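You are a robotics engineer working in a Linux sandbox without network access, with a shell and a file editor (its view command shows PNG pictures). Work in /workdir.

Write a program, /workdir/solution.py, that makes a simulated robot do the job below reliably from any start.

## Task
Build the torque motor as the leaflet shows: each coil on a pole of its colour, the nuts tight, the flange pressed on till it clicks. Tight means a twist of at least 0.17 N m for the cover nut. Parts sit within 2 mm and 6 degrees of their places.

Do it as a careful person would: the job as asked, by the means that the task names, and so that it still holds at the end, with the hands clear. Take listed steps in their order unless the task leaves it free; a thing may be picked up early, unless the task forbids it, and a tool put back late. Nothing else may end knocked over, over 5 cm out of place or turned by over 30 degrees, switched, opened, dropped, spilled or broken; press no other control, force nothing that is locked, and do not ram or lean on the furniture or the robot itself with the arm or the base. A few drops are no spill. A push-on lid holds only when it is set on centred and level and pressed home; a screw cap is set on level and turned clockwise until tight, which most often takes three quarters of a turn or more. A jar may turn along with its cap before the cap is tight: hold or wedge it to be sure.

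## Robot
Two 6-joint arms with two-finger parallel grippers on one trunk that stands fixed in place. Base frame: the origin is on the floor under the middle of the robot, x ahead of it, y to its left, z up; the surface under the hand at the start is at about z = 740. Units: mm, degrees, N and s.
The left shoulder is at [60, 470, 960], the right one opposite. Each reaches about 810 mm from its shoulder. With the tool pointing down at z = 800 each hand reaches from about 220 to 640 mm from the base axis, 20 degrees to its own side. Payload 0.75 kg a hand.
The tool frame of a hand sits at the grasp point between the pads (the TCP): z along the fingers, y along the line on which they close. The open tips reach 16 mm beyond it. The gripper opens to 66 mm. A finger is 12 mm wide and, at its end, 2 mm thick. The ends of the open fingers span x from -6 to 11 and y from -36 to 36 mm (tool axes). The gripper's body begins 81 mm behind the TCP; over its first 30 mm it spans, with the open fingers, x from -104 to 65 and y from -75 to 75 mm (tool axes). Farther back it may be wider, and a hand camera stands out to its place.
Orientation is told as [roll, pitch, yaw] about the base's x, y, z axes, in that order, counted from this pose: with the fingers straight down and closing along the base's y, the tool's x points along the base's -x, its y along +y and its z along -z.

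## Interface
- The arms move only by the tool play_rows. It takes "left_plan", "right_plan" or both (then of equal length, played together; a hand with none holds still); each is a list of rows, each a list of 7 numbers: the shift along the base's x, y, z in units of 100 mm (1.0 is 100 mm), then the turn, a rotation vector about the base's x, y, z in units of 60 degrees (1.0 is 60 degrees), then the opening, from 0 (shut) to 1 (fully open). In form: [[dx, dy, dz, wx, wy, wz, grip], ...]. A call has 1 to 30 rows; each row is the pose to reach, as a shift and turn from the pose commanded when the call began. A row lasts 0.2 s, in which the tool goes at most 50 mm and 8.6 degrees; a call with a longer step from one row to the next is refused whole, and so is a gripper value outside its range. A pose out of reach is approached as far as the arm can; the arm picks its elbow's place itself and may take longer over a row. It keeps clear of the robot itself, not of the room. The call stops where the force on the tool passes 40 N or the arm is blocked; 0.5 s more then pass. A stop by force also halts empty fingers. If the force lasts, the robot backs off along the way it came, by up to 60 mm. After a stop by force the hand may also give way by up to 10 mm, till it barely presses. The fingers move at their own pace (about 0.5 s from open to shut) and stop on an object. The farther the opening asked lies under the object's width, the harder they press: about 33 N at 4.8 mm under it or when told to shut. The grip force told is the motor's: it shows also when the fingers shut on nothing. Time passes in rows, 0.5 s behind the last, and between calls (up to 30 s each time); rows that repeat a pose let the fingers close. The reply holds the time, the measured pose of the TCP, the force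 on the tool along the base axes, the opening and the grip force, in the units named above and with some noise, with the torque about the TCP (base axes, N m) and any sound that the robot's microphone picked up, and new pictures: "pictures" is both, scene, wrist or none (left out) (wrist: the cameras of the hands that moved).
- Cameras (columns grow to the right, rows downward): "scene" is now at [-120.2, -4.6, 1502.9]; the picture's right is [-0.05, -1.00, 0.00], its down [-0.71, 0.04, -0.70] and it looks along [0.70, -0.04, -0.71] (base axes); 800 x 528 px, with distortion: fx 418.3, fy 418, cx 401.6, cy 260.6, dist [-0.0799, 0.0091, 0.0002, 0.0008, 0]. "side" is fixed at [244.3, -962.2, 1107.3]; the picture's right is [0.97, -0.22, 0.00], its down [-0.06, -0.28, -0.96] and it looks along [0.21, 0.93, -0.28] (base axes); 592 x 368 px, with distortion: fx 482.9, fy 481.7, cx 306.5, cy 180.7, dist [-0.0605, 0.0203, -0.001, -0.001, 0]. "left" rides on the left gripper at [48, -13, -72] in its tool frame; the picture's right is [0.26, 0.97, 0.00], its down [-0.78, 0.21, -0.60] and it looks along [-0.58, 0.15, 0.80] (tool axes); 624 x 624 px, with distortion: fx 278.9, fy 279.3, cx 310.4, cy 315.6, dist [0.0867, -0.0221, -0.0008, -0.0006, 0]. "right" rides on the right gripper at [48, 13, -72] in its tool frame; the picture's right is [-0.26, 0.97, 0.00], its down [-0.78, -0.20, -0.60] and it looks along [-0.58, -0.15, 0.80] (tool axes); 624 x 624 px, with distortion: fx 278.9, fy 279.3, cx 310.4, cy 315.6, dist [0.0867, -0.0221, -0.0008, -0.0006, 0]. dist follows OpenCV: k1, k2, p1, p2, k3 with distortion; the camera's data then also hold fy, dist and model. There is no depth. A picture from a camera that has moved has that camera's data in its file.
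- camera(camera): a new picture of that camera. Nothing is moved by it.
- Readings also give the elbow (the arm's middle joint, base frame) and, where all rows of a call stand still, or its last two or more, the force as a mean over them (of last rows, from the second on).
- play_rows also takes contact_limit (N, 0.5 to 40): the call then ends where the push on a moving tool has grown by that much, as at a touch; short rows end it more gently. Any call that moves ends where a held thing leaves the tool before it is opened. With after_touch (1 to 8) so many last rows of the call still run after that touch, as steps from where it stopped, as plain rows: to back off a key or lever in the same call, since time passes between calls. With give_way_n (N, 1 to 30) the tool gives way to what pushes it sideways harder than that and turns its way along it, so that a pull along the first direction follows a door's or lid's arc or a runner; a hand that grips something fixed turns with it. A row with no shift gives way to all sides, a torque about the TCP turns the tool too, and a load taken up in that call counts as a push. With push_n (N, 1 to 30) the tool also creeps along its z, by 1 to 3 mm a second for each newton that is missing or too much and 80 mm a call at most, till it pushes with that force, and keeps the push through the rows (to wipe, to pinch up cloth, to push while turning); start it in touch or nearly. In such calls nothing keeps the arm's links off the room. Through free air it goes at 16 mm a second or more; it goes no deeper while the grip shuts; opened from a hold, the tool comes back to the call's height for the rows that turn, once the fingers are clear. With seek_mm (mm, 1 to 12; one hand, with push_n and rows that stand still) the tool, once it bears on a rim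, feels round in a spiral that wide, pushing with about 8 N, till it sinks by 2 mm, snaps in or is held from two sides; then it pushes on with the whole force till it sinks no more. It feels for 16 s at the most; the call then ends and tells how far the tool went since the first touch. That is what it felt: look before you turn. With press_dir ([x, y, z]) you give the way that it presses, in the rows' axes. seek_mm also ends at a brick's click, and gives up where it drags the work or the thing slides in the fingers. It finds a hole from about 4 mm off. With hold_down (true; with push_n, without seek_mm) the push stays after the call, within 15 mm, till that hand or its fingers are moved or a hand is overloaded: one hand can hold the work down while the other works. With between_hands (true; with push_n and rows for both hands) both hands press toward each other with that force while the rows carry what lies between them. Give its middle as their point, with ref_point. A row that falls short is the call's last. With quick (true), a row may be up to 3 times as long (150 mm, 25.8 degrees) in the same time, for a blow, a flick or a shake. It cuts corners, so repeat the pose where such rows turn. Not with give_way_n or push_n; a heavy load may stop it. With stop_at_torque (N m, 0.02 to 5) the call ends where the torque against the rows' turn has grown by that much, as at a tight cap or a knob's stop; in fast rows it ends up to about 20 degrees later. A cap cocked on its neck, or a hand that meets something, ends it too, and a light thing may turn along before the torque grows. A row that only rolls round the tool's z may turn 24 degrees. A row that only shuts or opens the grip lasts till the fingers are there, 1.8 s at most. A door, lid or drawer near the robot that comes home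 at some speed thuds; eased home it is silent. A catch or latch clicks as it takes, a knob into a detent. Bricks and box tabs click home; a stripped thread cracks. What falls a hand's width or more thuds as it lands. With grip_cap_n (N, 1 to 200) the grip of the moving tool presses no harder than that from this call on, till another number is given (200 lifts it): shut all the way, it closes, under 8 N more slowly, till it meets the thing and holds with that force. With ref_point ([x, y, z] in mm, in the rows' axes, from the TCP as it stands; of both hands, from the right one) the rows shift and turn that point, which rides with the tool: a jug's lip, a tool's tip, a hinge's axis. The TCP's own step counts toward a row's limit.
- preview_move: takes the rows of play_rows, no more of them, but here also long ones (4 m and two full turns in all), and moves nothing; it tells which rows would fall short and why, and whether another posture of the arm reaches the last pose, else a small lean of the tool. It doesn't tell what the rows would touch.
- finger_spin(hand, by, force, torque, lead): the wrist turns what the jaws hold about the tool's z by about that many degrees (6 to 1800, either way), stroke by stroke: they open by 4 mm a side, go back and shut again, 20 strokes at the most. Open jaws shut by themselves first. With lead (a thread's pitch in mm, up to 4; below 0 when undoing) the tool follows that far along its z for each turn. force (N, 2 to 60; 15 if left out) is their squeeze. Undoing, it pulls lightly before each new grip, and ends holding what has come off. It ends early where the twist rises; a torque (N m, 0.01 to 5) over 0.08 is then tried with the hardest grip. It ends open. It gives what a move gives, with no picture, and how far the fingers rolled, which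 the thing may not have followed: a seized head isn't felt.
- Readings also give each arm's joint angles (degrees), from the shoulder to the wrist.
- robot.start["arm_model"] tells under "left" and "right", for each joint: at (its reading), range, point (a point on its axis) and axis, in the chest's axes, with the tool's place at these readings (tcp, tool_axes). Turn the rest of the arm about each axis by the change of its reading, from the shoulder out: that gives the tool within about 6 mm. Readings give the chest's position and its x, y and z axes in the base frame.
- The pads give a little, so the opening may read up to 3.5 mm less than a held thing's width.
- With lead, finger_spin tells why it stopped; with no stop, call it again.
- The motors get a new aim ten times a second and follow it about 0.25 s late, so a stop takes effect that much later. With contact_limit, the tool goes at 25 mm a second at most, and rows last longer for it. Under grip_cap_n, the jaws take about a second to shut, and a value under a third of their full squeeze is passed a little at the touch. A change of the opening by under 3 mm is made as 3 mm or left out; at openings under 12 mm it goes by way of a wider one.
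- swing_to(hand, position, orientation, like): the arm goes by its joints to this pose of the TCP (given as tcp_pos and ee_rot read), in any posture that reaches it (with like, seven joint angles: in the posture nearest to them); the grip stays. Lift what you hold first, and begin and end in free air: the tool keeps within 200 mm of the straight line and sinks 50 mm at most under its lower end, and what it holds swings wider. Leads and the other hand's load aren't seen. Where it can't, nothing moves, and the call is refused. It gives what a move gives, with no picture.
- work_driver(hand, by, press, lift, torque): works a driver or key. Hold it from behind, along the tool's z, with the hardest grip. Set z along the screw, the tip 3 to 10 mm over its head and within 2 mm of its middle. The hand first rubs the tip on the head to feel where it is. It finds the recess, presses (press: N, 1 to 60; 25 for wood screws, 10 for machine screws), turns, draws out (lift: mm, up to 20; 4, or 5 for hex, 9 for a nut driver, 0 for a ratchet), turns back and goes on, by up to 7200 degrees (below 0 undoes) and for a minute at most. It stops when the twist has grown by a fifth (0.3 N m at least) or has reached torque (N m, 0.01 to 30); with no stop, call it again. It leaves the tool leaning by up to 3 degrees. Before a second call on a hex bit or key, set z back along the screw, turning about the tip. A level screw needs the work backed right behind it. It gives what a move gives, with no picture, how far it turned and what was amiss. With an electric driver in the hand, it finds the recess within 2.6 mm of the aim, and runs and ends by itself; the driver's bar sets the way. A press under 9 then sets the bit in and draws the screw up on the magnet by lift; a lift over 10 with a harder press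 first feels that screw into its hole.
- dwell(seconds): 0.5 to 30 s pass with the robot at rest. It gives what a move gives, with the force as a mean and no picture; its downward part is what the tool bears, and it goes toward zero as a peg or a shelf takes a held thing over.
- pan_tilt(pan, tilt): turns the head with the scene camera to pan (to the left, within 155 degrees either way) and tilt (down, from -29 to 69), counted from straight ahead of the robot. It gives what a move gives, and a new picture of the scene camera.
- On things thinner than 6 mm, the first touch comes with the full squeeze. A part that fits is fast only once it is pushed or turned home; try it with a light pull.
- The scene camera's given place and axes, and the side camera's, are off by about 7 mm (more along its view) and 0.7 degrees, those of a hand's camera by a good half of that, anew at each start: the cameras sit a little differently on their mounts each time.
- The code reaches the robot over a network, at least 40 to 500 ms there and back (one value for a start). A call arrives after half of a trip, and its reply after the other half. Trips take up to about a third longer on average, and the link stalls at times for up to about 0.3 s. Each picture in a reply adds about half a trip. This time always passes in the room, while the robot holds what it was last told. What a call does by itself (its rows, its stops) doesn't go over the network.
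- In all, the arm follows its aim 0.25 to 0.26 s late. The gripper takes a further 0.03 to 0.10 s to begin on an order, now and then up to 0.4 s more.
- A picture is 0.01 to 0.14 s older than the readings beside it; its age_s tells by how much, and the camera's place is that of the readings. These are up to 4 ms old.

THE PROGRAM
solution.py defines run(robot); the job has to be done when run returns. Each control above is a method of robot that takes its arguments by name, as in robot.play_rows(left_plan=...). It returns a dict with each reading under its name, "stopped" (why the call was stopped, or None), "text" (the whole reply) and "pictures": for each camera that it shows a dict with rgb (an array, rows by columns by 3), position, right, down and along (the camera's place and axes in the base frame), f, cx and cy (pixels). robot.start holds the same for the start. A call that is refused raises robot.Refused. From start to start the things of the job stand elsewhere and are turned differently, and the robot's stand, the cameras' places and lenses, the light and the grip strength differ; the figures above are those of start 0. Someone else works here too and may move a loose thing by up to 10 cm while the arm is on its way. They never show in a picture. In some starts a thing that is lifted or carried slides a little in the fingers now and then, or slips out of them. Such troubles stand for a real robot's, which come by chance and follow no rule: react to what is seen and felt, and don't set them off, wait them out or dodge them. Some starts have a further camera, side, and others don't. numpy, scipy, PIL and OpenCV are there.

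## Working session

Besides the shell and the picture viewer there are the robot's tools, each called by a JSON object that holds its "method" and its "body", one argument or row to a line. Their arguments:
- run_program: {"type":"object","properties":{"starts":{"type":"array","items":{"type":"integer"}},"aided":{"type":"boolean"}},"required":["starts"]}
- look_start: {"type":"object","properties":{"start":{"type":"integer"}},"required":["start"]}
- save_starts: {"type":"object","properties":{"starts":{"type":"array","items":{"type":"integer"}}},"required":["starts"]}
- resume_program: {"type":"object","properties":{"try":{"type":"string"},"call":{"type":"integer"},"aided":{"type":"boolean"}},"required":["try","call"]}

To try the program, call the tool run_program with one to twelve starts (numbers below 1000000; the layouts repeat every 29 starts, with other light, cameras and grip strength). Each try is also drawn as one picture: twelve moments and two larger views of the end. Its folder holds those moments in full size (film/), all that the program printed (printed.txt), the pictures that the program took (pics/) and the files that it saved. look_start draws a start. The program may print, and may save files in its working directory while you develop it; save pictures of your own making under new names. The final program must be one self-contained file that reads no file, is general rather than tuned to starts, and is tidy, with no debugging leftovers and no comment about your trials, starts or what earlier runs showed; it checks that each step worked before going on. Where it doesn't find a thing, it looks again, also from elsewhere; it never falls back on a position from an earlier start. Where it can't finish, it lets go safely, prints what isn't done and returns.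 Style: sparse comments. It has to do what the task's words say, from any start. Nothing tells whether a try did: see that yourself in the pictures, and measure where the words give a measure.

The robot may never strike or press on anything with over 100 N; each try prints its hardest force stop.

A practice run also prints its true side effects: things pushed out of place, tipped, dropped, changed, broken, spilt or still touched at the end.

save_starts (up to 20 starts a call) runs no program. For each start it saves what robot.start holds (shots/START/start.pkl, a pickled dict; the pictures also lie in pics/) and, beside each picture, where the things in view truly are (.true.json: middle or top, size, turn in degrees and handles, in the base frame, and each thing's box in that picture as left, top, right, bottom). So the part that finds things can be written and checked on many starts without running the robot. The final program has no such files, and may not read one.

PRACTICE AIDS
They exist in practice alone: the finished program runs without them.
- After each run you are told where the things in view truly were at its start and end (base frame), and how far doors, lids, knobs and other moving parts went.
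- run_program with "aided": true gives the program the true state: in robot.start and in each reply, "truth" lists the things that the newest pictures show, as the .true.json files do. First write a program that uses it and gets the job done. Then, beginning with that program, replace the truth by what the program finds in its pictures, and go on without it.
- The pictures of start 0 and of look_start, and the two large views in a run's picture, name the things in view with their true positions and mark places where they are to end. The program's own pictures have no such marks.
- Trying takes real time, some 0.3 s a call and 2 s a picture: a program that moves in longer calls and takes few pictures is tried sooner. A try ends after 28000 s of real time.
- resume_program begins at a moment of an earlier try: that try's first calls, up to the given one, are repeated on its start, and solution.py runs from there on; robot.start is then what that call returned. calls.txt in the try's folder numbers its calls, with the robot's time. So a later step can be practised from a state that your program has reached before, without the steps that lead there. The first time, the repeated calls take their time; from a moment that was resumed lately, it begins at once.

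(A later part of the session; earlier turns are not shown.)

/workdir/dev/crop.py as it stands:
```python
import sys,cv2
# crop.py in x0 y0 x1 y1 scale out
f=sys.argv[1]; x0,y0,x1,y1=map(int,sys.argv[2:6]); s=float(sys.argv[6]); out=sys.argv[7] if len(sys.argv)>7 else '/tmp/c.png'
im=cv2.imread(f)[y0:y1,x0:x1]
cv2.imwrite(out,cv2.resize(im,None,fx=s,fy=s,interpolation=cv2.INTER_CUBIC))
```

View /tmp/c.png

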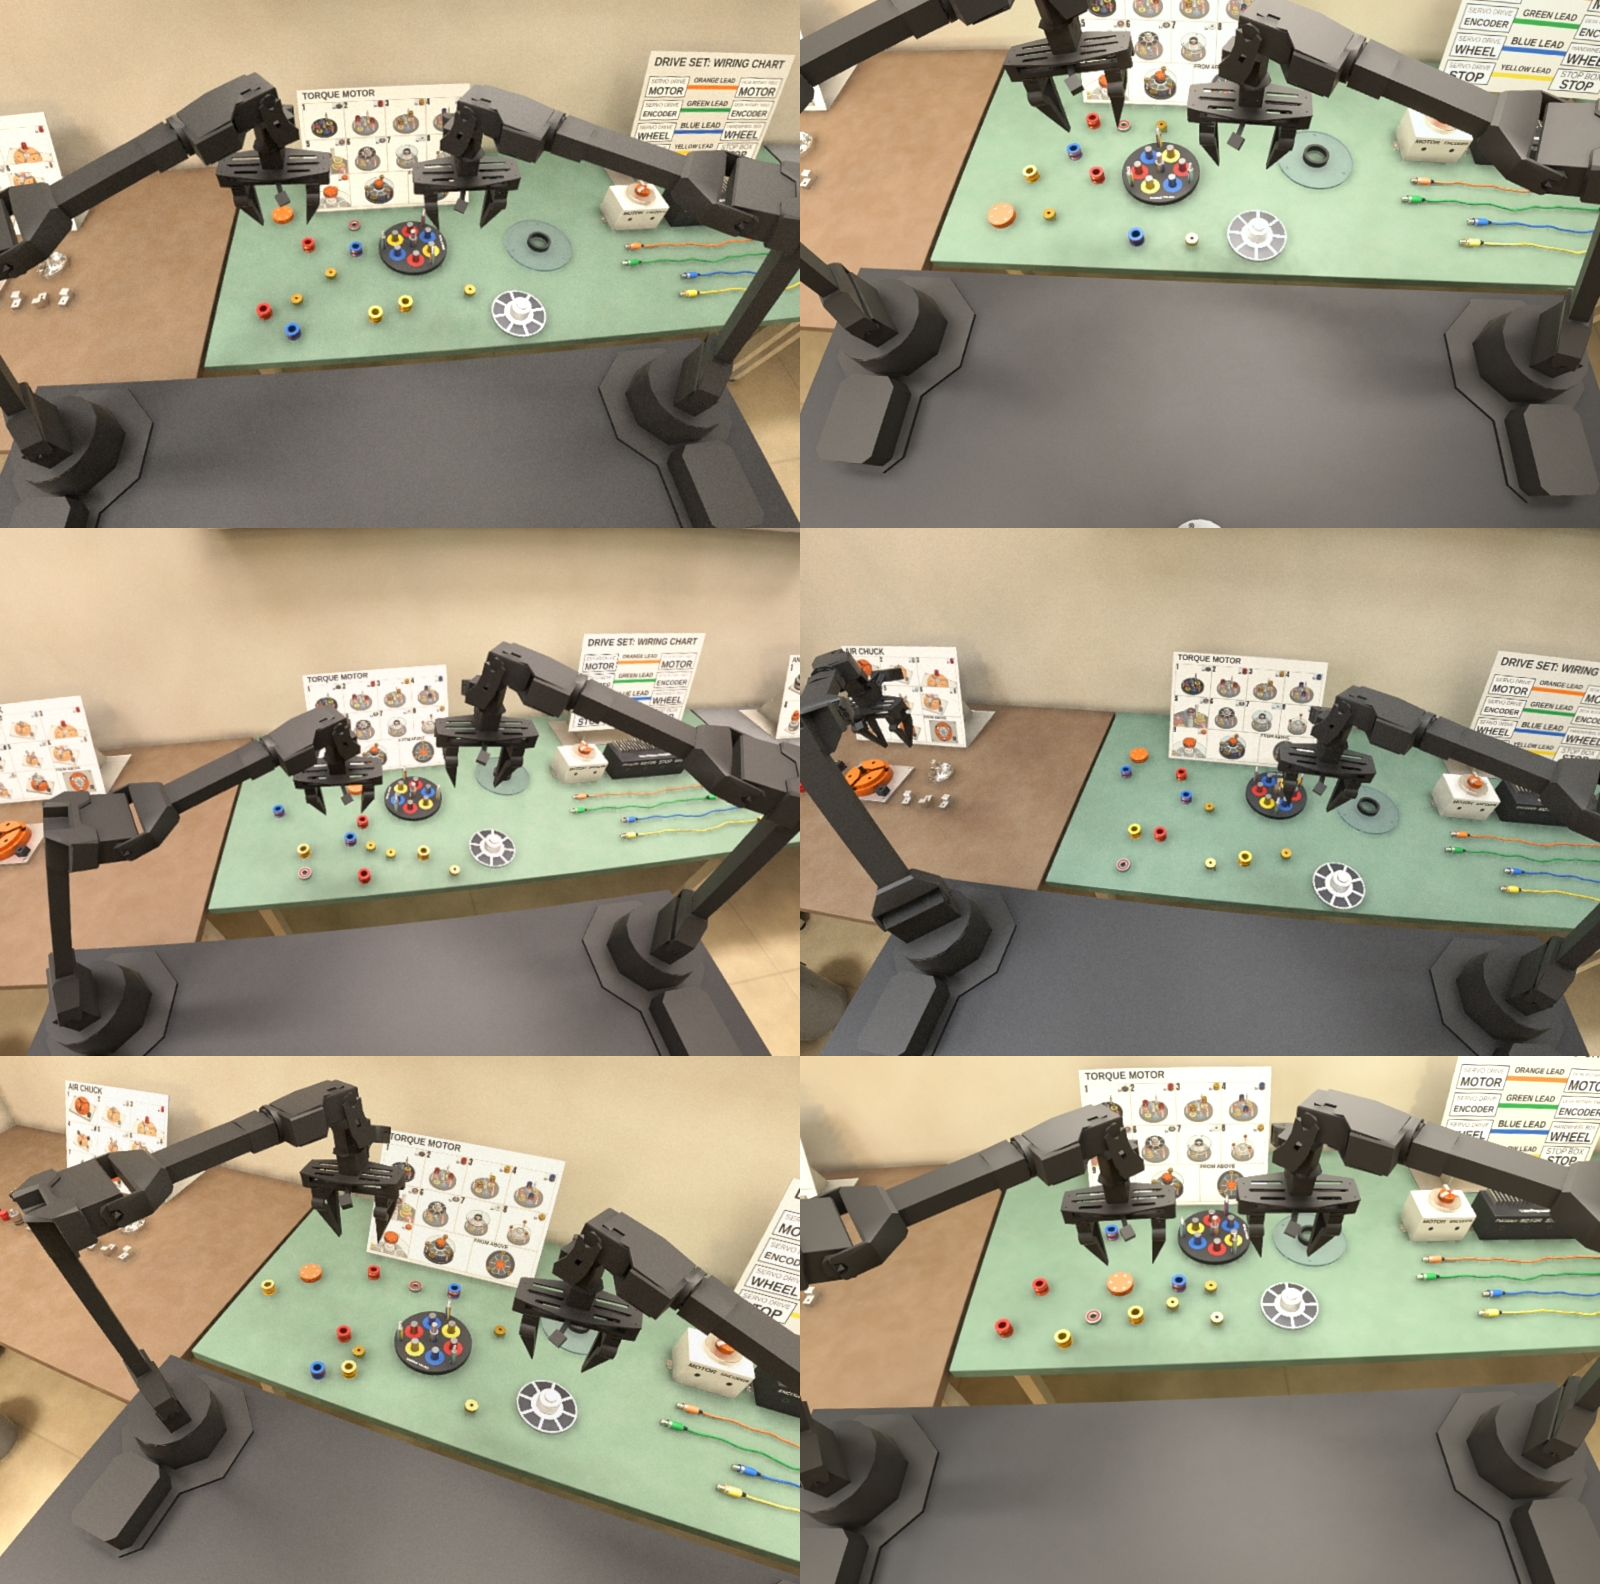

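```bash
cd /workdir; cat > dev/lib0.py <<'E'
import numpy as np, cv2, pickle, time
from scipy.spatial.transform import Rotation as Rot
DOWN = np.diag([-1.0, 1.0, -1.0])
def rpy(r, p, y):
    return Rot.from_euler('xyz', [r, p, y], degrees=True).as_matrix() @ DOWN
def rv(R): return Rot.from_matrix(R).as_rotvec()
def ex(v): return Rot.from_rotvec(v).as_matrix()
class Arm:
    def __init__(s, robot, side):
        s.robot, s.side = robot, side
        s.r = robot.start
        s.P = s.pos.copy(); s.R = s.rot.copy(); s.g = min(1.0, s.r[side+'_opening']/66)
    @property
    def pos(s): return np.array(s.r[s.side+'_tcp_pos'])
    @property
    def rot(s): return rpy(*s.r[s.side+'_ee_rot'])
    def go(s, P=None, R=None, g=None, step=35, hold=0, pictures='none', verbose=True, **kw):
        P = s.P if P is None else np.array(P, float); R = s.R if R is None else R
        g = s.g if g is None else g
        d = P - s.P; w = rv(R @ s.R.T)
        n = int(max(1, np.ceil(np.linalg.norm(d)/step), np.ceil(np.degrees(np.linalg.norm(w))/8)))
        assert n+hold <= 30, n
        rows = [[*(d*min(k,n)/n/100), *(np.degrees(w)*min(k,n)/n/60), g] for k in range(1, n+1+hold)]
        s.r = s.robot.play_rows(**{s.side+'_plan': [[float(x) for x in r] for r in rows]}, pictures=pictures, **kw)
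        s.P, s.R, s.g = P, R, g
        if verbose: s.show()
        return s.r
    def show(s):
        r = s.r; k = s.side
        print(k, 't', r['time_s'], 'cmd', s.P.round(1), 'err', (s.pos-s.P).round(1), 'rerr', np.degrees(rv(s.rot@s.R.T)).round(1), 'F', r[k+'_force'], 'T', r[k+'_ft_torque'], 'open', r[k+'_opening'], r[k+'_grip_force'], 'stop', r['stopped'])
E
cat dev/lib0.py > solution.py; cat >> solution.py <<'E'
def run(robot):
    L, R = Arm(robot,'left'), Arm(robot,'right')
    print([k for k in robot.start]); print(dir(robot))
    L.go([330,330,1020], rpy(0,0,0))
    r=R.go([560,-80,930], rpy(0,-30,0), pictures='both', hold=2)
    print(r['text']); print({k:v for k,v in r.items() if k not in ('pictures','text')})
    R.go([630,-20,900], rpy(0,-25,0), pictures='wrist', hold=2)
    R.go([630,-160,900], rpy(0,-25,0), pictures='wrist', hold=2)
    R.go([466,-78,900], rpy(0,0,0), pictures='wrist', hold=2)
    R.go([466,-78,850], rpy(0,0,0), pictures='wrist', hold=2)
    R.go([440,-78,850], rpy(0,-25,0), pictures='wrist', hold=2)
    R.go([466,-78,850], rpy(0,30,0), pictures='wrist', hold=2)
    R.go([547,-330,850], rpy(0,0,0), pictures='none')
    R.go([547,-330,800], rpy(0,0,0), pictures='wrist', hold=2)
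    R.go([336,-270,850], rpy(0,0,0), pictures='none')
    R.go([336,-270,820], rpy(0,0,0), pictures='wrist', hold=2)
    R.go([336,-300,1000], rpy(0,0,0), pictures='none')
    L.go([436,218,850], rpy(0,0,0), pictures='none')
    L.go([436,218,790], rpy(0,0,0), pictures='wrist', hold=2)
    L.go([409,132,795], rpy(0,0,0), pictures='wrist', hold=2)
    L.go([337,82,800], rpy(0,0,0), pictures='wrist', hold=2)
    L.go([337,82,800], rpy(0,-25,0), pictures='wrist', hold=2)
    L.go([337,82,900], rpy(0,0,0), pictures='none')
    for g in (1,0.7,0.4,0.0):
        L.go(g=g, pictures='wrist', hold=3)
    print(robot.preview_move(left_plan=[[3,-3,-1,0,0,0,1]]))
E
```

```text
(no output)
```

{"method": "run_program", "body": {
  "starts": [0],
  "aided": true
}}

```text
start 0: the program ran to its end; ended at 46 s after 24 calls; force stops 0; side effects: none; picture: runs/003_start0/film.png
truly, at the start (base frame, mm): motor stator middle [466.0, -78.0, 776.0], turned -96.0 degrees; red coil middle [294.0, -125.0, 752.0], turned 9.0 degrees; yellow coil middle [286.0, 25.0, 752.0], turned 116.0 degrees; blue coil middle [597.0, 82.0, 752.0], turned -95.0 degrees; red coil middle [554.0, 196.0, 752.0], turned -66.0 degrees; yellow coil middle [477.0, 59.0, 752.0], turned 175.0 degrees; blue coil middle [337.0, 82.0, 752.0], turned -31.0 degrees; ball bearing middle [436.0, 218.0, 745.0], turned 1.0 degrees; magnet rotor middle [336.0, -270.0, 761.0], turned -173.0 degrees; motor cover middle [547.0, -330.0, 750.0], turned -102.0 degrees; output flange middle [632.0, -84.0, 747.0], turned -3.0 degrees; cover nut middle [401.0, 58.0, 749.0], turned -72.0 degrees; cover nut middle [622.0, -169.0, 749.0], turned -144.0 degrees; cover nut middle [409.0, 132.0, 749.0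], turned 145.0 degrees; green plug middle [430.0, -618.0, 747.0], turned 1.0 degrees
truly, at the end (base frame, mm): motor stator middle [466.0, -78.0, 776.0], turned -96.0 degrees; red coil middle [294.0, -125.0, 752.0], turned 9.0 degrees; yellow coil middle [286.0, 25.0, 752.0], turned 116.0 degrees; blue coil middle [597.0, 82.0, 752.0], turned -95.0 degrees; red coil middle [554.0, 196.0, 752.0], turned -66.0 degrees; yellow coil middle [477.0, 59.0, 752.0], turned 175.0 degrees; blue coil middle [337.0, 82.0, 752.0], turned -31.0 degrees; ball bearing middle [436.0, 218.0, 745.0], turned 1.0 degrees; magnet rotor middle [336.0, -270.0, 761.0], turned -173.0 degrees; motor cover middle [482.0, -404.0, 750.0], turned -105.0 degrees; output flange middle [632.0, -84.0, 747.0], turned -3.0 degrees; cover nut middle [401.0, 58.0, 749.0], turned -72.0 degrees; cover nut middle [622.0, -169.0, 749.0], turned -144.0 degrees; cover nut middle [409.0, 132.0, 749.0], turned 145.0 degrees; green plug middle [430.0, -618.0, 747.0], turned 1.0 degrees; orange plug middle [480.0, -648.0, 747.0], turned 1.0 degrees
.1, -0.01] open 0.0 25.8 stop None
{'stopped': None, 'text': 'left hand would fall short: row 1 (row 1: the arm is stretched; short by 308.0 mm and 0.0 degrees; no clear posture reaches the last pose from here)', 'left hand would fall short': 'row 1 (row 1: the arm is stretched; short by 308.0 mm and 0.0 degrees; no clear posture reaches the last pose from here)', 'truth': [{'name': 'motor stator', 'centre': [466.0, -78.0, 776.0], 'size': [164.0, 164.0, 73.0], 'yaw': -96.0, 'tilt': 0, 'foot_top_z': [740.0, 813.0]}, {'name': 'red coil', 'centre': [294.0, -125.0, 752.0], 'size': [30.0, 30.0, 24.0], 'yaw': 9.0, 'tilt': 0, 'foot_top_z': [740.0, 764.0]}, {'name': 'yellow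 coil', 'centre': [286.0, 25.0, 752.0], 'size': [30.0, 30.0, 24.0], 'yaw': 116.0, 'tilt': 0, 'foot_top_z': [740.0, 764.0]}, {'name': 'blue coil', 'centre': [597.0, 82.0, 752.0], 'size': [30.0, 30.0, 24.0], 'yaw': -95.0, 'tilt': 0, 'foot_top_z': [740.0, 764.0]}, {'name': 'red coil', 'centre': [554.0, 196.0, 752.0], 'size': [30.0, 30.0, 24.0], 'yaw': -66.0, 'tilt': 0, 'foot_top_z': [740.0, 764.0]}, {'name': 'yellow coil', 'centre': [477.0, 59.0, 752.0], 'size': [30.0, 30.0, 24.0], 'yaw': 175.0, 'tilt': 0, 'foot_top_z': [740.0, 764.0]}, {'name': 'blue coil', 'centre': [337.0, 82.0, 752.0], 'size': [30.0, 30.0, 24.0], 'yaw': -31.0, 'tilt': 0, 'foot_top_z': [740.0, 764.0]}, {'name': 'ball bearing', 'centre': [436.0, 218.0, 745.0], 'size': [32.0, 32.0, 10.0], 'yaw': 1.0, 'tilt': 0, 'foot_top_z': [740.0, 750.0]}, {'name': 'magnet rotor', 'centre': [336.0, -270.0, 761.0], 'size': [116.0, 116.0, 43.0], 'yaw': -173.0, 'tilt': 0, 'foot_top_z': [740.0, 783.0]}, {'name': 'motor cover', 'centre': [482.0, -404.0, 750.0], 'size': [164.0, 164.0, 20.0], 'yaw': -105.0, 'tilt': 0, 'foot_top_z': [740.0, 760.0]}, {'name': 'output flange', 'centre': [632.0, -84.0, 747.0], 'size': [54.0, 54.0, 15.0], 'yaw': -3.0, 'tilt': 0, 'foot_top_z': [740.0, 755.0]}, {'name': 'cover nut', 'centre': [401.0, 58.0, 749.0], 'size': [25.0, 25.0, 19.0], 'yaw': -72.0, 'tilt': 0, 'foot_top_z': [740.0, 759.0]}, {'name': 'cover nut', 'centre': [622.0, -169.0, 749.0], 'size': [25.0, 25.0, 19.0], 'yaw': -144.0, 'tilt': 0, 'foot_top_z': [740.0, 759.0]}, {'name': 'cover nut', 'centre': [409.0, 132.0, 749.0], 'size': [25.0, 25.0, 19.0], 'yaw': 145.0, 'tilt': 0, 'foot_top_z': [740.0, 759.0]}, {'name': 'green plug', 'centre': [430.0, -618.0, 747.0], 'size': [14.0, 14.0, 50.0], 'yaw': 1.0, 'tilt': 90, 'foot_top_z': [740.0, 755.0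]}], 'pictures': {}}
```

```bash
cd /workdir; ls runs/003_start0 runs/003_start0/pics | head -80; cut -c1-900 runs/003_start0/printed.txt; cut -c1-200 runs/003_start0/calls.txt | head
```

```text
runs/003_start0:
calls.txt
film
film.png
pics
printed.txt
solution.py

runs/003_start0/pics:
000_left.json
000_left.png
000_right.json
000_right.png
000_scene.json
000_scene.png
000_side.json
000_side.png
002_right.json
002_right.png
002_scene.json
002_scene.png
003_right.json
003_right.png
004_right.json
004_right.png
005_right.json
005_right.png
007_right.json
007_right.png
008_right.json
008_right.png
009_right.json
009_right.png
012_right.json
012_right.png
015_right.json
015_right.png
019_left.json
019_left.png
020_left.json
020_left.png
021_left.json
021_left.png
023_left.json
023_left.png
025_left.json
025_left.png
027_left.json
027_left.png
028_left.json
028_left.png
029_left.json
029_left.png
['stopped', 'text', 'time_s', 'left_tcp_pos', 'left_ee_rot', 'left_force', 'left_ft_torque', 'left_opening', 'left_grip_force', 'left_joint angles', 'left_elbow', 'right_tcp_pos', 'right_ee_rot', 'right_force', 'right_ft_torque', 'right_opening', 'right_grip_force', 'right_joint angles', 'right_elbow', 'chest position', 'chest axes', 'head pan, tilt', 'truth', 'pictures', 'arm_model']
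['Refused', '__class__', '__delattr__', '__dict__', '__dir__', '__doc__', '__eq__', '__firstlineno__', '__format__', '__ge__', '__getattr__', '__getattribute__', '__getstate__', '__gt__', '__hash__', '__init__', '__init_subclass__', '__le__', '__lt__', '__module__', '__ne__', '__new__', '__reduce__', '__reduce_ex__', '__repr__', '__setattr__', '__sizeof__', '__static_attributes__', '__str__', '__subclasshook__', '__weakref__', '_answer', '_n', 'start']
left t 2.1 cmd [ 330.  330. 1020.] err [ 0.9 -0.6  5.3] rerr [-0.4  0.3 -0.3] F [10.9, -6.2, 2.8] T [-0.07, -0.28, 0.03] open 66.1 0.1 stop None
right t 4.8 cmd [560. -80. 930.] err [-0.8 -2.7 -3.4] rerr [0.1 0.  0.2] F [-17.2, -18.0, -2.7] T [0.29, -0.06, 0.07] open 66.1 0.1 stop None
time_s: 4.8
left_tcp_pos: [330.2, 331.1, 1025.1]
left_ee_rot: [-0.4, 0.4, -0.2]
left_force: [10.5, -5.7, 1.8]
left_mean force: [10.53, -6.3, 2.33]
left_ft_torque: [-0.04, -0.26, 0.05]
left_opening: 66.1
left_grip_force: 0.1
left_joint angles: [26.8, -9.9, 0.0, 107.7, 0.6, 82.3, 26.5]
left_elbow: [65.8, 467.2, 1266.0]
right_tcp_pos: [559.2, -82.7, 926.6]
right_ee_rot: [0.1, -30.0, 0.2]
right_force: [-17.2, -18.0, -2.7]
right_mean force: [-15.1, -15.39, -2.36]
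right_ft_torque: [0.29, -0.06, 0.07]
right_opening: 66.1
right_grip_force: 0.1
right_joint angles: [44.1, 46.0, 0.0, 49.0, -22.6, 64.3, 50.0]
right_elbow: [244.9, -291.0, 1126.0]
right joints allow a turn about the tool's z of: [120.0, -220.0]
chest position: [0.0, 0.2, 960.1]
chest axes: [[1.0, 0.0, 0.0], [0.0, 1.0, 0.0], [0.0, 0.0, 1.0]]
head pan, tilt: [-3.0, 45.2]
{'stopped': None, 'time_s': 4.8, 'left_tcp_pos': [330.2, 331.1, 1025.1], 'left_ee_rot': [-0.4, 0.4, -0.2], 'left_force': [10.5, -5.7, 1.8], 'left_mean force': [10.53, -6.3, 2.33], 'left_ft_torque': [-0.04, -0.26, 0.05], 'left_opening': 66.1, 'left_grip_force': 0.1, 'left_joint angles': [26.8, -9.9, 0.0, 107.7, 0.6, 82.3, 26.5], 'left_elbow': [65.8, 467.2, 1266.0], 'right_tcp_pos': [559.2, -82.7, 926.6], 'right_ee_rot': [0.1, -30.0, 0.2], 'right_force': [-17.2, -18.0, -2.7], 'right_mean force': [-15.1, -15.39, -2.36], 'right_ft_torque': [0.29, -0.06, 0.07], 'right_opening': 66.1, 'right_grip_force': 0.1, 'right_joint angles': [44.1, 46.0, 0.0, 49.0, -22.6, 64.3, 50.0], 'right_elbow': [244.9, -291.0, 1126.0], "right joints allow a turn about the tool's z of": [120.0, -220.0], 'chest position': [0.0, 0.2, 960.1], 'chest axes': [[1.0, 0.0, 0.0], [0.0, 1.0, 0.0], [0.0, 0.0, 1.0]], 'head pan, 
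right t 6.5 cmd [630. -20. 900.] err [-48.3 -42.   12. ] rerr [-0.4 -3.4  0.3] F [-13.4, -12.2, -0.3] T [0.04, -0.24, 0.05] open 66.1 0.0 stop None
right t 8.8 cmd [ 630. -160.  900.] err [-50.4 -40.4  -3.1] rerr [-1.1 -1.8  0.2] F [18.4, 12.1, -3.8] T [-0.12, 0.04, -0.03] open 66.1 0.1 stop None
right t 11.2 cmd [466. -78. 900.] err [-45.1 -43.7  -0.5] rerr [-1.9 -2.3  0.2] F [4.9, 4.7, -6.8] T [0.11, -0.28, 0.06] open 66.1 0.0 stop None
right t 12.9 cmd [466. -78. 850.] err [-45.7 -40.7  24.8] rerr [ 0.3 -4.1  0. ] F [1.0, 2.4, 5.3] T [-0.29, 0.12, 0.01] open 66.1 0.1 stop None
right t 15.1 cmd [440. -78. 850.] err [-48.6 -44.9   5.5] rerr [-1.7 -2.7  0.3] F [9.1, 12.9, -4.4] T [-0.25, 0.14, -0.15] open 66.1 0.0 stop None
right t 17.7 cmd [466. -78. 850.] err [-48.3 -40.9  20.7] rerr [-0.2 -3.7 -0.2] F [-16.1, -12.2, 0.3] T [0.01, -0.18, -0.02] open 66.1 0.1 stop None
right t 20.2 cmd [ 547. -330.  850.] err [-53.4 -39.5   8. ] rerr [ 0.  -1.5  0. ] F [16.1, 4.0, -3.9] T [0.05, 0.23, -0.05] open 66.1 0.1 stop None
right t 21.7 cmd [ 547. -330.  800.] err [-47.9 -38.8  28.6] rerr [ 0.5 -3.8  0. ] F [2.0, 1.2, 4.7] T [0.02, 0.27, -0.06] open 66.1 0.0 stop None
right t 24.0 cmd [ 336. -270.  850.] err [-47.3 -41.2  17.5] rerr [-0.3 -2.9 -0. ] F [9.7, 6.6, -5.8] T [0.27, -0.17, -0.05] open 66.1 0.1 stop None
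right t 25.4 cmd [ 336. -270.  820.] err [-46.7 -39.4  25.3] rerr [ 0.5 -4.1  0. ] F [1.0, -0.1, 6.9] T [-0.08, 0.29, -0.06] open 66.1 0.1 stop None
right t 27.5 cmd [ 336. -300. 1000.] err [-45.5 -39.5  14.8] rerr [-0.7 -2.5  0.2] F [1.3, 2.9, -7.1] T [0.03, -0.2, -0.03] open 66.1 0.0 stop None
left t 29.6 cmd [436. 218. 850.] err [-6.8  5.8  7.1] rerr [-0.5  0.2 -0.1] F [-11.1, 9.0, 0.8] T [0.11, 0.28, -0.01] open 66.1 0.0 stop None
left t 31.2 cmd [436. 218. 790.] err [0.7 0.9 9.4] rerr [-1.  -0.7 -0. ] F [4.2, -2.0, 5.1] T [0.14, 0.26, -0.04] open 66.1 0.0 stop None
left t 33.1 cmd [409. 132. 795.] err [-4.7  2.5  4.2] rerr [-0.5 -0.1 -0. ] F [-12.7, 12.9, 2.6] T [-0.24, -0.13, 0.0] open 66.1 0.1 stop None
left t 35.0 cmd [337.  82. 800.] err [-1.5  2.9 -6. ] rerr [ 0.4  0.3 -0.1] F [7.4, -8.2, -3.9] T [-0.09, 0.01, 0.03] open 66.1 0.0 stop None
left t 37.1 cmd [337.  82. 800.] err [-1.1  6.5 -9.9] rerr [ 1.2  0.2 -0.3] F [8.1, -14.7, -7.8] T [0.24, 0.06, 0.17] open 66.1 0.1 stop None
left t 38.8 cmd [337.  82. 900.] err [ -5.9   5.  -15.6] rerr [ 1.3  0.6 -0.1] F [-2.1, 1.8, -7.8] T [-0.1, -0.14, 0.0] open 66.1 0.1 stop None
left t 40.3 cmd [337.  82. 900.] err [ -5.5   3.9 -12.5] rerr [ 1.1  0.8 -0.1] F [-2.0, 1.2, -8.1] T [-0.2, -0.22, -0.01] open 66.1 0.1 stop None
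left t 42.2 cmd [337.  82. 900.] err [ -5.1   3.8 -10.4] rerr [ 1.2  0.9 -0. ] F [-3.2, 3.3, -7.0] T [-0.07, -0.15, -0.02] open 45.8 0.1 stop None
left t 44.1 cmd [337.  82. 900.] err [-4.   4.1 -9.6] rerr [ 1.3  0.7 -0.1] F [1.0, -1.1, -4.2] T [0.1, 0.13, -0.01] open 25.9 0.1 stop None
left t 46.0 cmd [337.  82. 900.] err [-4.4  3.2 -9.3] rerr [ 0.9  0.8 -0.1] F [2.0, -4.6, -3.4] T [0.29, 0.1, -0.01] open 0.0 25.8 stop None
{'stopped': None, 'text': 'left hand would fall short: row 1 (row 1: the arm is stretched; short by 308.0 mm and 0.0 degrees; no clear posture reaches the last pose from here)', 'left hand would fall short': 'row 1 (row 1: the arm is stretched; short by 308.0 mm and 0.0 degrees; no clear posture reaches the last pose from here)', 'truth': [{'name': 'motor stator', 'centre': [466.0, -78.0, 776.0], 'size': [164.0, 164.0, 73.0], 'yaw': -96.0, 'tilt': 0, 'foot_top_z': [740.0, 813.0]}, {'name': 'red coil', 'centre': [294.0, -125.0, 752.0], 'size': [30.0, 30.0, 24.0], 'yaw': 9.0, 'tilt': 0, 'foot_top_z': [740.0, 764.0]}, {'name': 'yellow coil', 'centre': [286.0, 25.0, 752.0], 'size': [30.0, 30.0, 24.0], 'yaw': 116.0, 'tilt': 0, 'foot_top_z': [740.0, 764.0]}, {'name': 'blue coil', 'centre': [597.0, 82.0, 752.0], 'size': [30.0, 30.0, 24.0], 'yaw': -95.0, 'tilt': 0, 'foot_top_z': [740.0, 764.0]},
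1 2.1 s play_rows
2 4.8 s play_rows
3 6.5 s play_rows
4 8.8 s play_rows
5 11.2 s play_rows
6 12.9 s play_rows
7 15.1 s play_rows
8 17.7 s play_rows
9 20.2 s play_rows
10 21.7 s play_rows
```

```bash
cd /workdir; python3 - <<'E'
import cv2,numpy as np
ims=[cv2.rotate(cv2.imread(f'runs/003_start0/pics/{n}_right.png'),cv2.ROTATE_180) for n in ['002','003','005','009']]
cv2.imwrite('/tmp/c.png',np.vstack([np.hstack(ims[i:i+2]) for i in (0,2)]))
E
```

```text
(no output)
```

View /tmp/c.png

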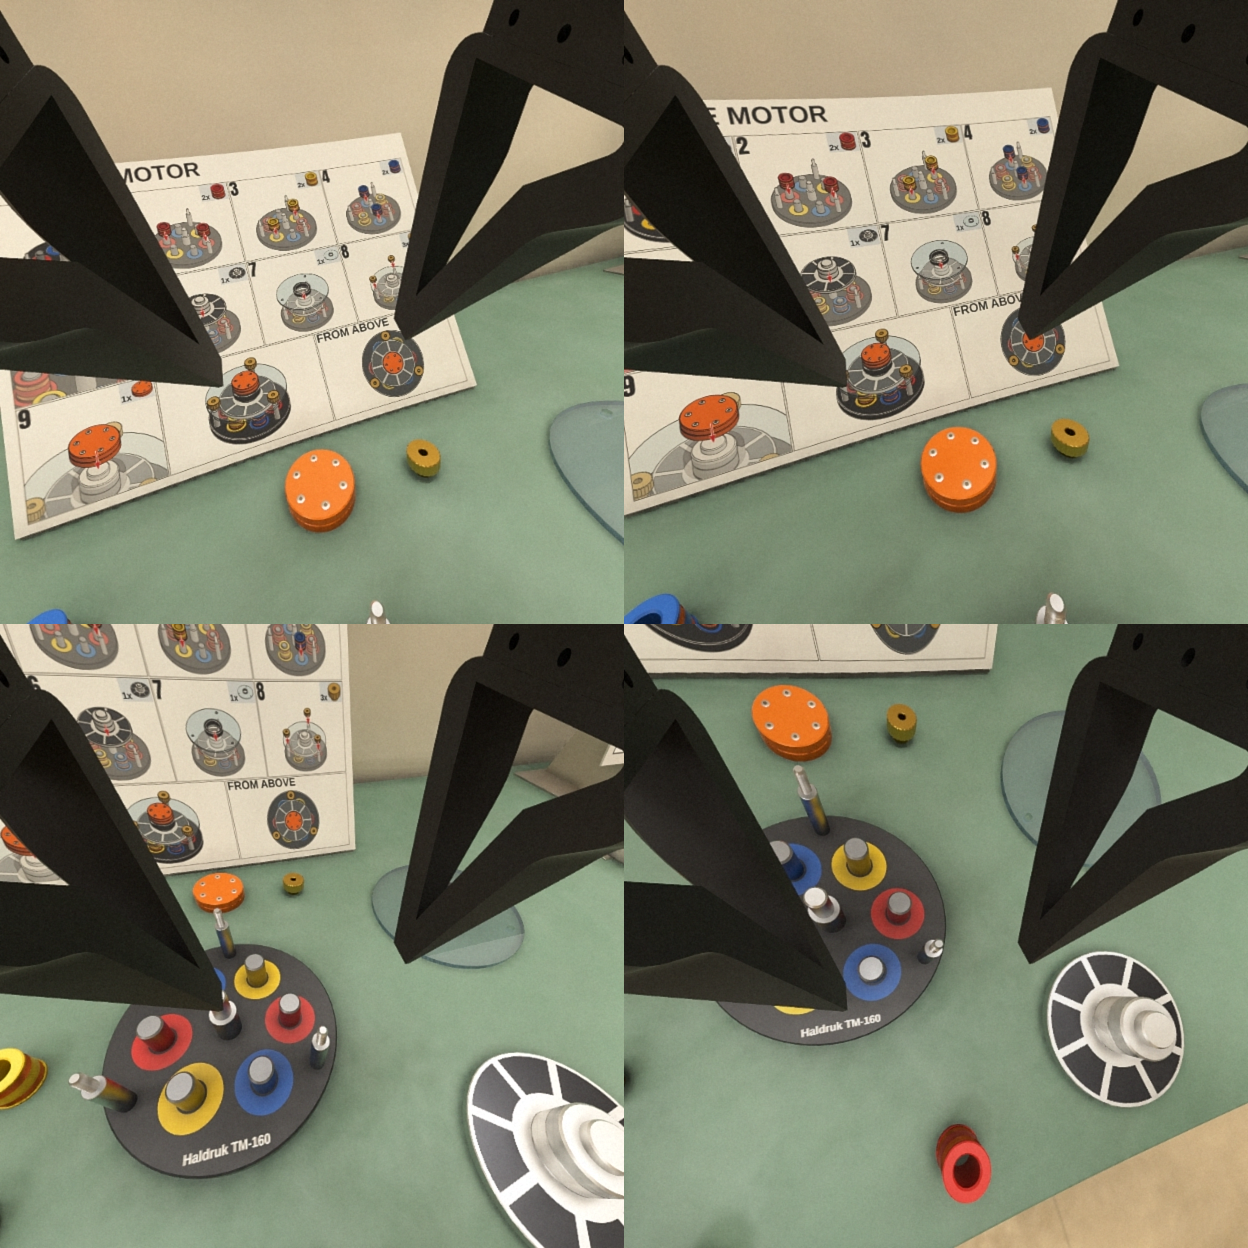

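```bash
cd /workdir; python3 - <<'E'
import cv2,numpy as np
ims=[cv2.rotate(cv2.imread(f'runs/003_start0/pics/{n}.png'),cv2.ROTATE_180) for n in ['008_right','012_right','019_left','023_left','028_left','029_left']]
cv2.imwrite('/tmp/c.png',np.vstack([np.hstack(ims[i:i+3]) for i in (0,3)]))
E
python3 dev/crop.py shots/0/pics/000_side.png 190 0 420 330 4 /tmp/d.png
```

```text
(no output)
```

View /tmp/c.png

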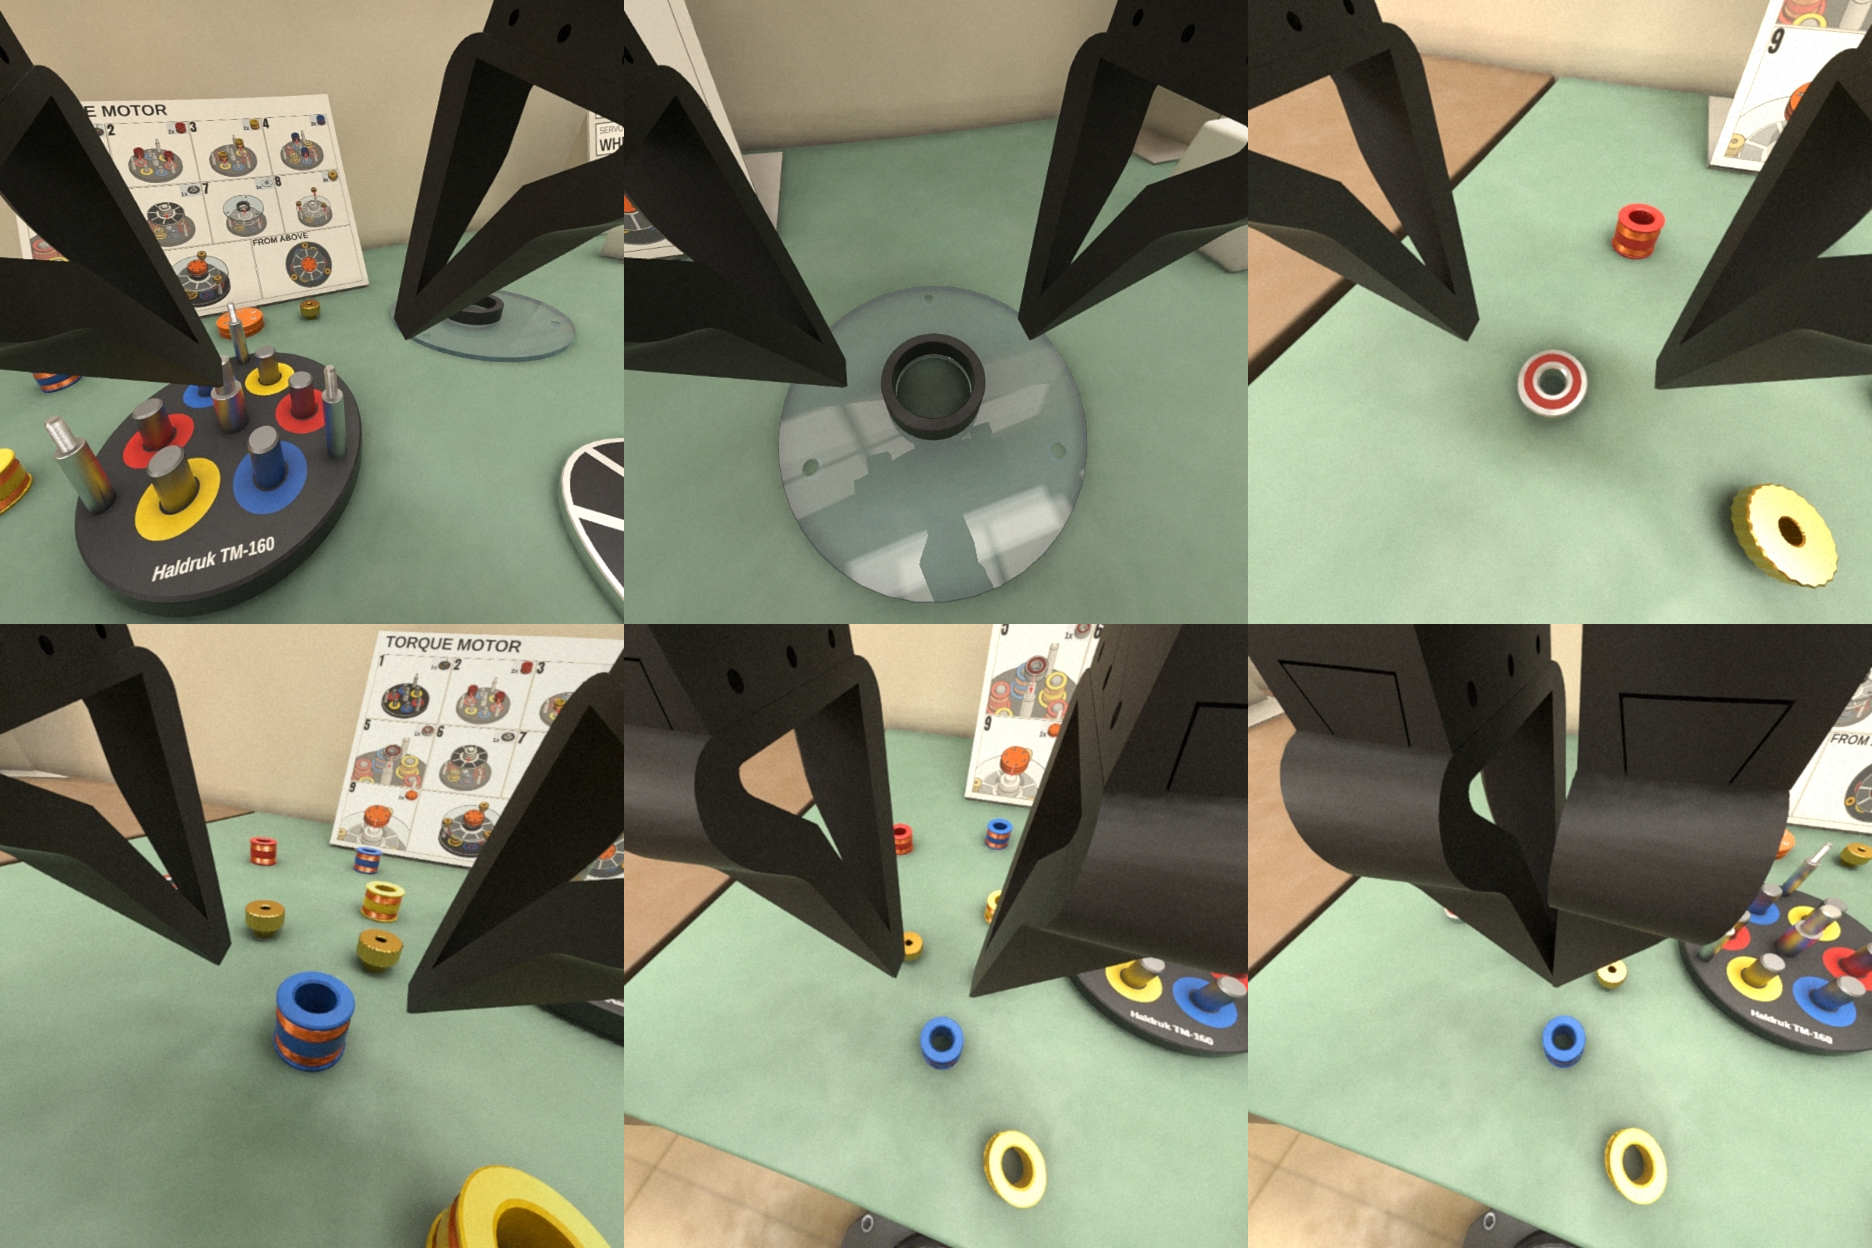

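View /tmp/d.png

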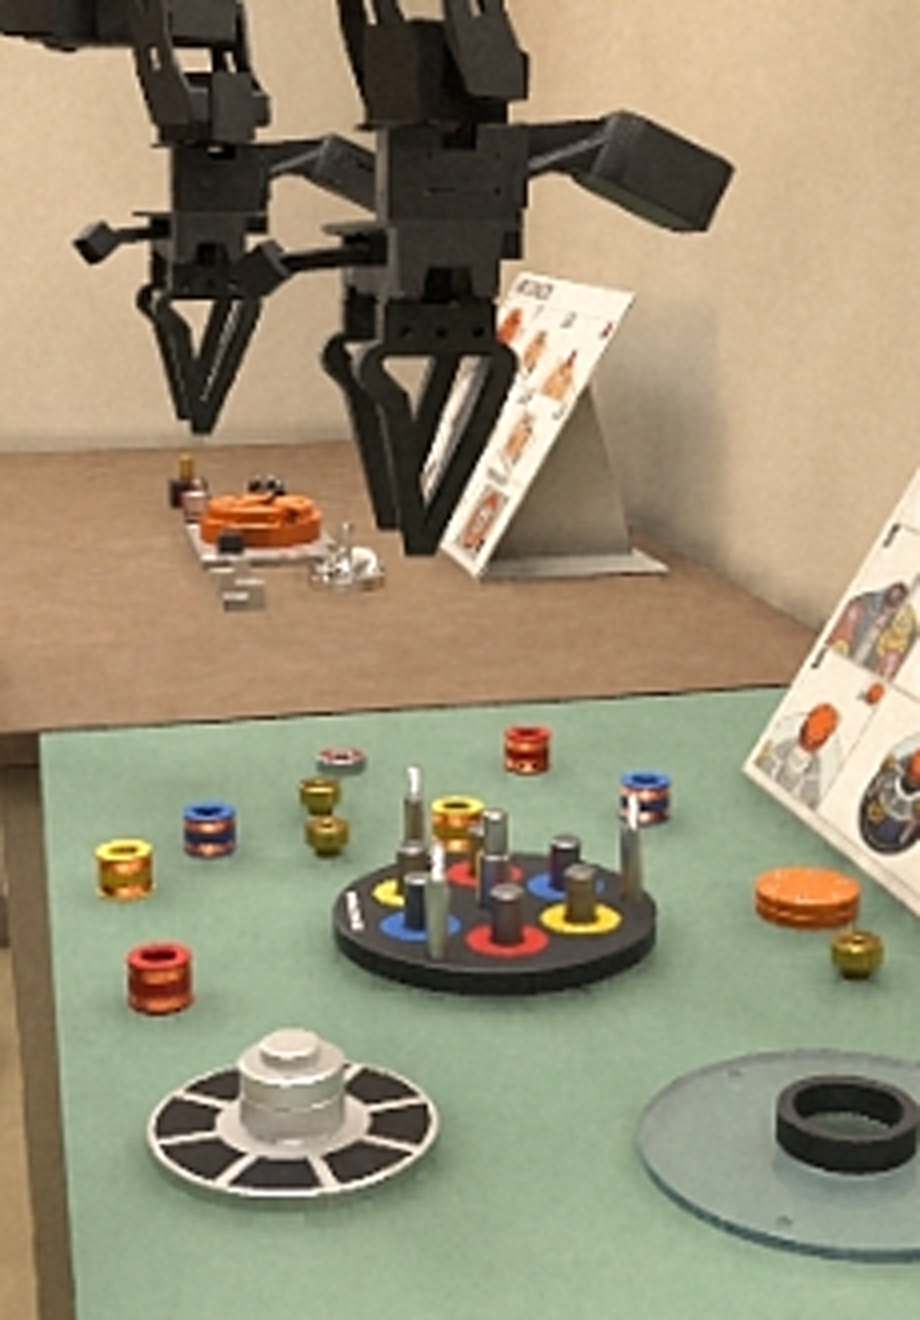

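```bash
cd /workdir; python3 - <<'E'
import json,numpy as np
import pickle
L={}
for s in range(29):
    T={}
    for c in ['scene','left','right','side']:
        for t in json.load(open(f'shots/{s}/pics/000_{c}.true.json'))['things']:
            if any(k in t['name'] for k in ('coil','cover','stator','rotor','flange','bearing')): T[(t['name'],tuple(t['centre']))]=t
    L[s]=list(T.values())
    d=lambda c:min(np.hypot(c[0]-60,c[1]-470),np.hypot(c[0]-60,c[1]+470))
    print(s,len(T),' '.join(f"{k[0].split()[-1]}:{d(k[1]):.0f}" for k in sorted(T,key=lambda k:-d(k[1])) if d(k[1])>590))
pickle.dump(L,open('dev/layouts.pkl','wb'))
E
cat dev/lib0.py > solution.py; cat >> solution.py <<'E'
class Log:
    def __init__(s, robot): s.robot=robot; s.log=[]; s.start=robot.start; s.Refused=robot.Refused
    def __getattr__(s, name):
        def f(**kw):
            r=getattr(s.robot,name)(**kw)
            s.log.append((name,kw,r)); return r
        return f
def run(robot):
    robot=Log(robot)
    try: body(robot)
    finally: pickle.dump((robot.start,robot.log,CMD),open('log.pkl','wb'))
CMD=[]
def body(robot):
    L, R = Arm(robot,'left'), Arm(robot,'right')
    rng=np.random.default_rng(0)
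    def note(A,tag): CMD.append((A.side,tag,A.P.copy(),A.R.copy(),len(robot.log)-1))
    L.go([330,330,1020], rpy(0,0,0))
    for c,yaw in (([350,-30,860],0),([400,-300,860],30)):
        R.r=robot.swing_to(hand='right',position=c,orientation=[0,0,yaw]); R.P=np.array(c,float); R.R=rpy(0,0,yaw); R.show(); note(R,'swing')
        print(R.r['text'][:200])
        for k in range(3):
            R.r=robot.dwell(seconds=2); R.show(); note(R,'dwell')
        for ax in range(3):
            for st in [3]*6+[-3]*12+[3]*6:
                d=np.zeros(3); d[ax]=st*(2 if ax==2 else 1)
                R.go(R.P+d,verbose=False,hold=2); note(R,f'ax{ax}')
        for ax in range(3):
            for st in [1]*4+[-1]*8+[1]*4:
                d=np.zeros(3); d[ax]=np.radians(st)
                R.go(R=ex(d)@R.R,verbose=False,hold=2); note(R,f'rot{ax}')
        R.go(R.P+[0,0,40],verbose=False); note(R,'up')
        for k in range(6):
            R.r=robot.dwell(seconds=2); R.show(); note(R,'dwell')
    for k in range(28):
        P=np.array([430,-130,860])+rng.uniform(-1,1,3)*[35,35,25]
        Rr=Rot.from_euler('z',rng.uniform(-40,110),degrees=True).as_matrix()@rpy(0,rng.uniform(-15,25),0)
        R.go(P,Rr,pictures='wrist',hold=3); note(R,'pic')
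E
```

```text
0 14 flange:690 coil:663 nut:638
1 14 bearing:694 flange:645 coil:631 stator:591
2 14 nut:646 coil:608 bearing:608
3 14 coil:626
4 14 flange:691 coil:645 coil:603
5 14 coil:667 nut:639 coil:612 stator:607 nut:604
6 14 flange:721 stator:632 coil:624 cover:592
7 14 nut:685 nut:674 bearing:604 coil:600
8 14 coil:673 coil:671 nut:601
9 14 flange:646 coil:640 stator:610 nut:605
10 14 coil:650 nut:646 nut:631 flange:609
11 14 coil:699 nut:653 stator:650 coil:650
12 14 stator:632 cover:592
13 14 cover:667 nut:631 coil:624
14 14 stator:657 nut:635
15 14 nut:673 stator:672 coil:668 coil:637 coil:595
16 14 bearing:700 coil:662 nut:629 coil:601
17 14 nut:712 coil:673 flange:626 coil:614 coil:590
18 14 
19 14 coil:692 coil:677 nut:639 bearing:630 coil:622
20 14 coil:682 stator:617 coil:590
21 14 coil:684 stator:626 coil:623 cover:610 coil:596
22 14 stator:685 coil:651 coil:619
23 14 coil:724 nut:702 bearing:650 stator:599
24 14 bearing:718 coil:668 coil:666 coil:627 nut:597 flange:596
25 14 stator:692 cover:642 coil:634
26 14 coil:712 nut:673 coil:649 flange:640 cover:624 coil:595
27 14 nut:704 stator:643 coil:634 nut:601
28 14 nut:703 coil:626 coil:606 stator:604 coil:595
```

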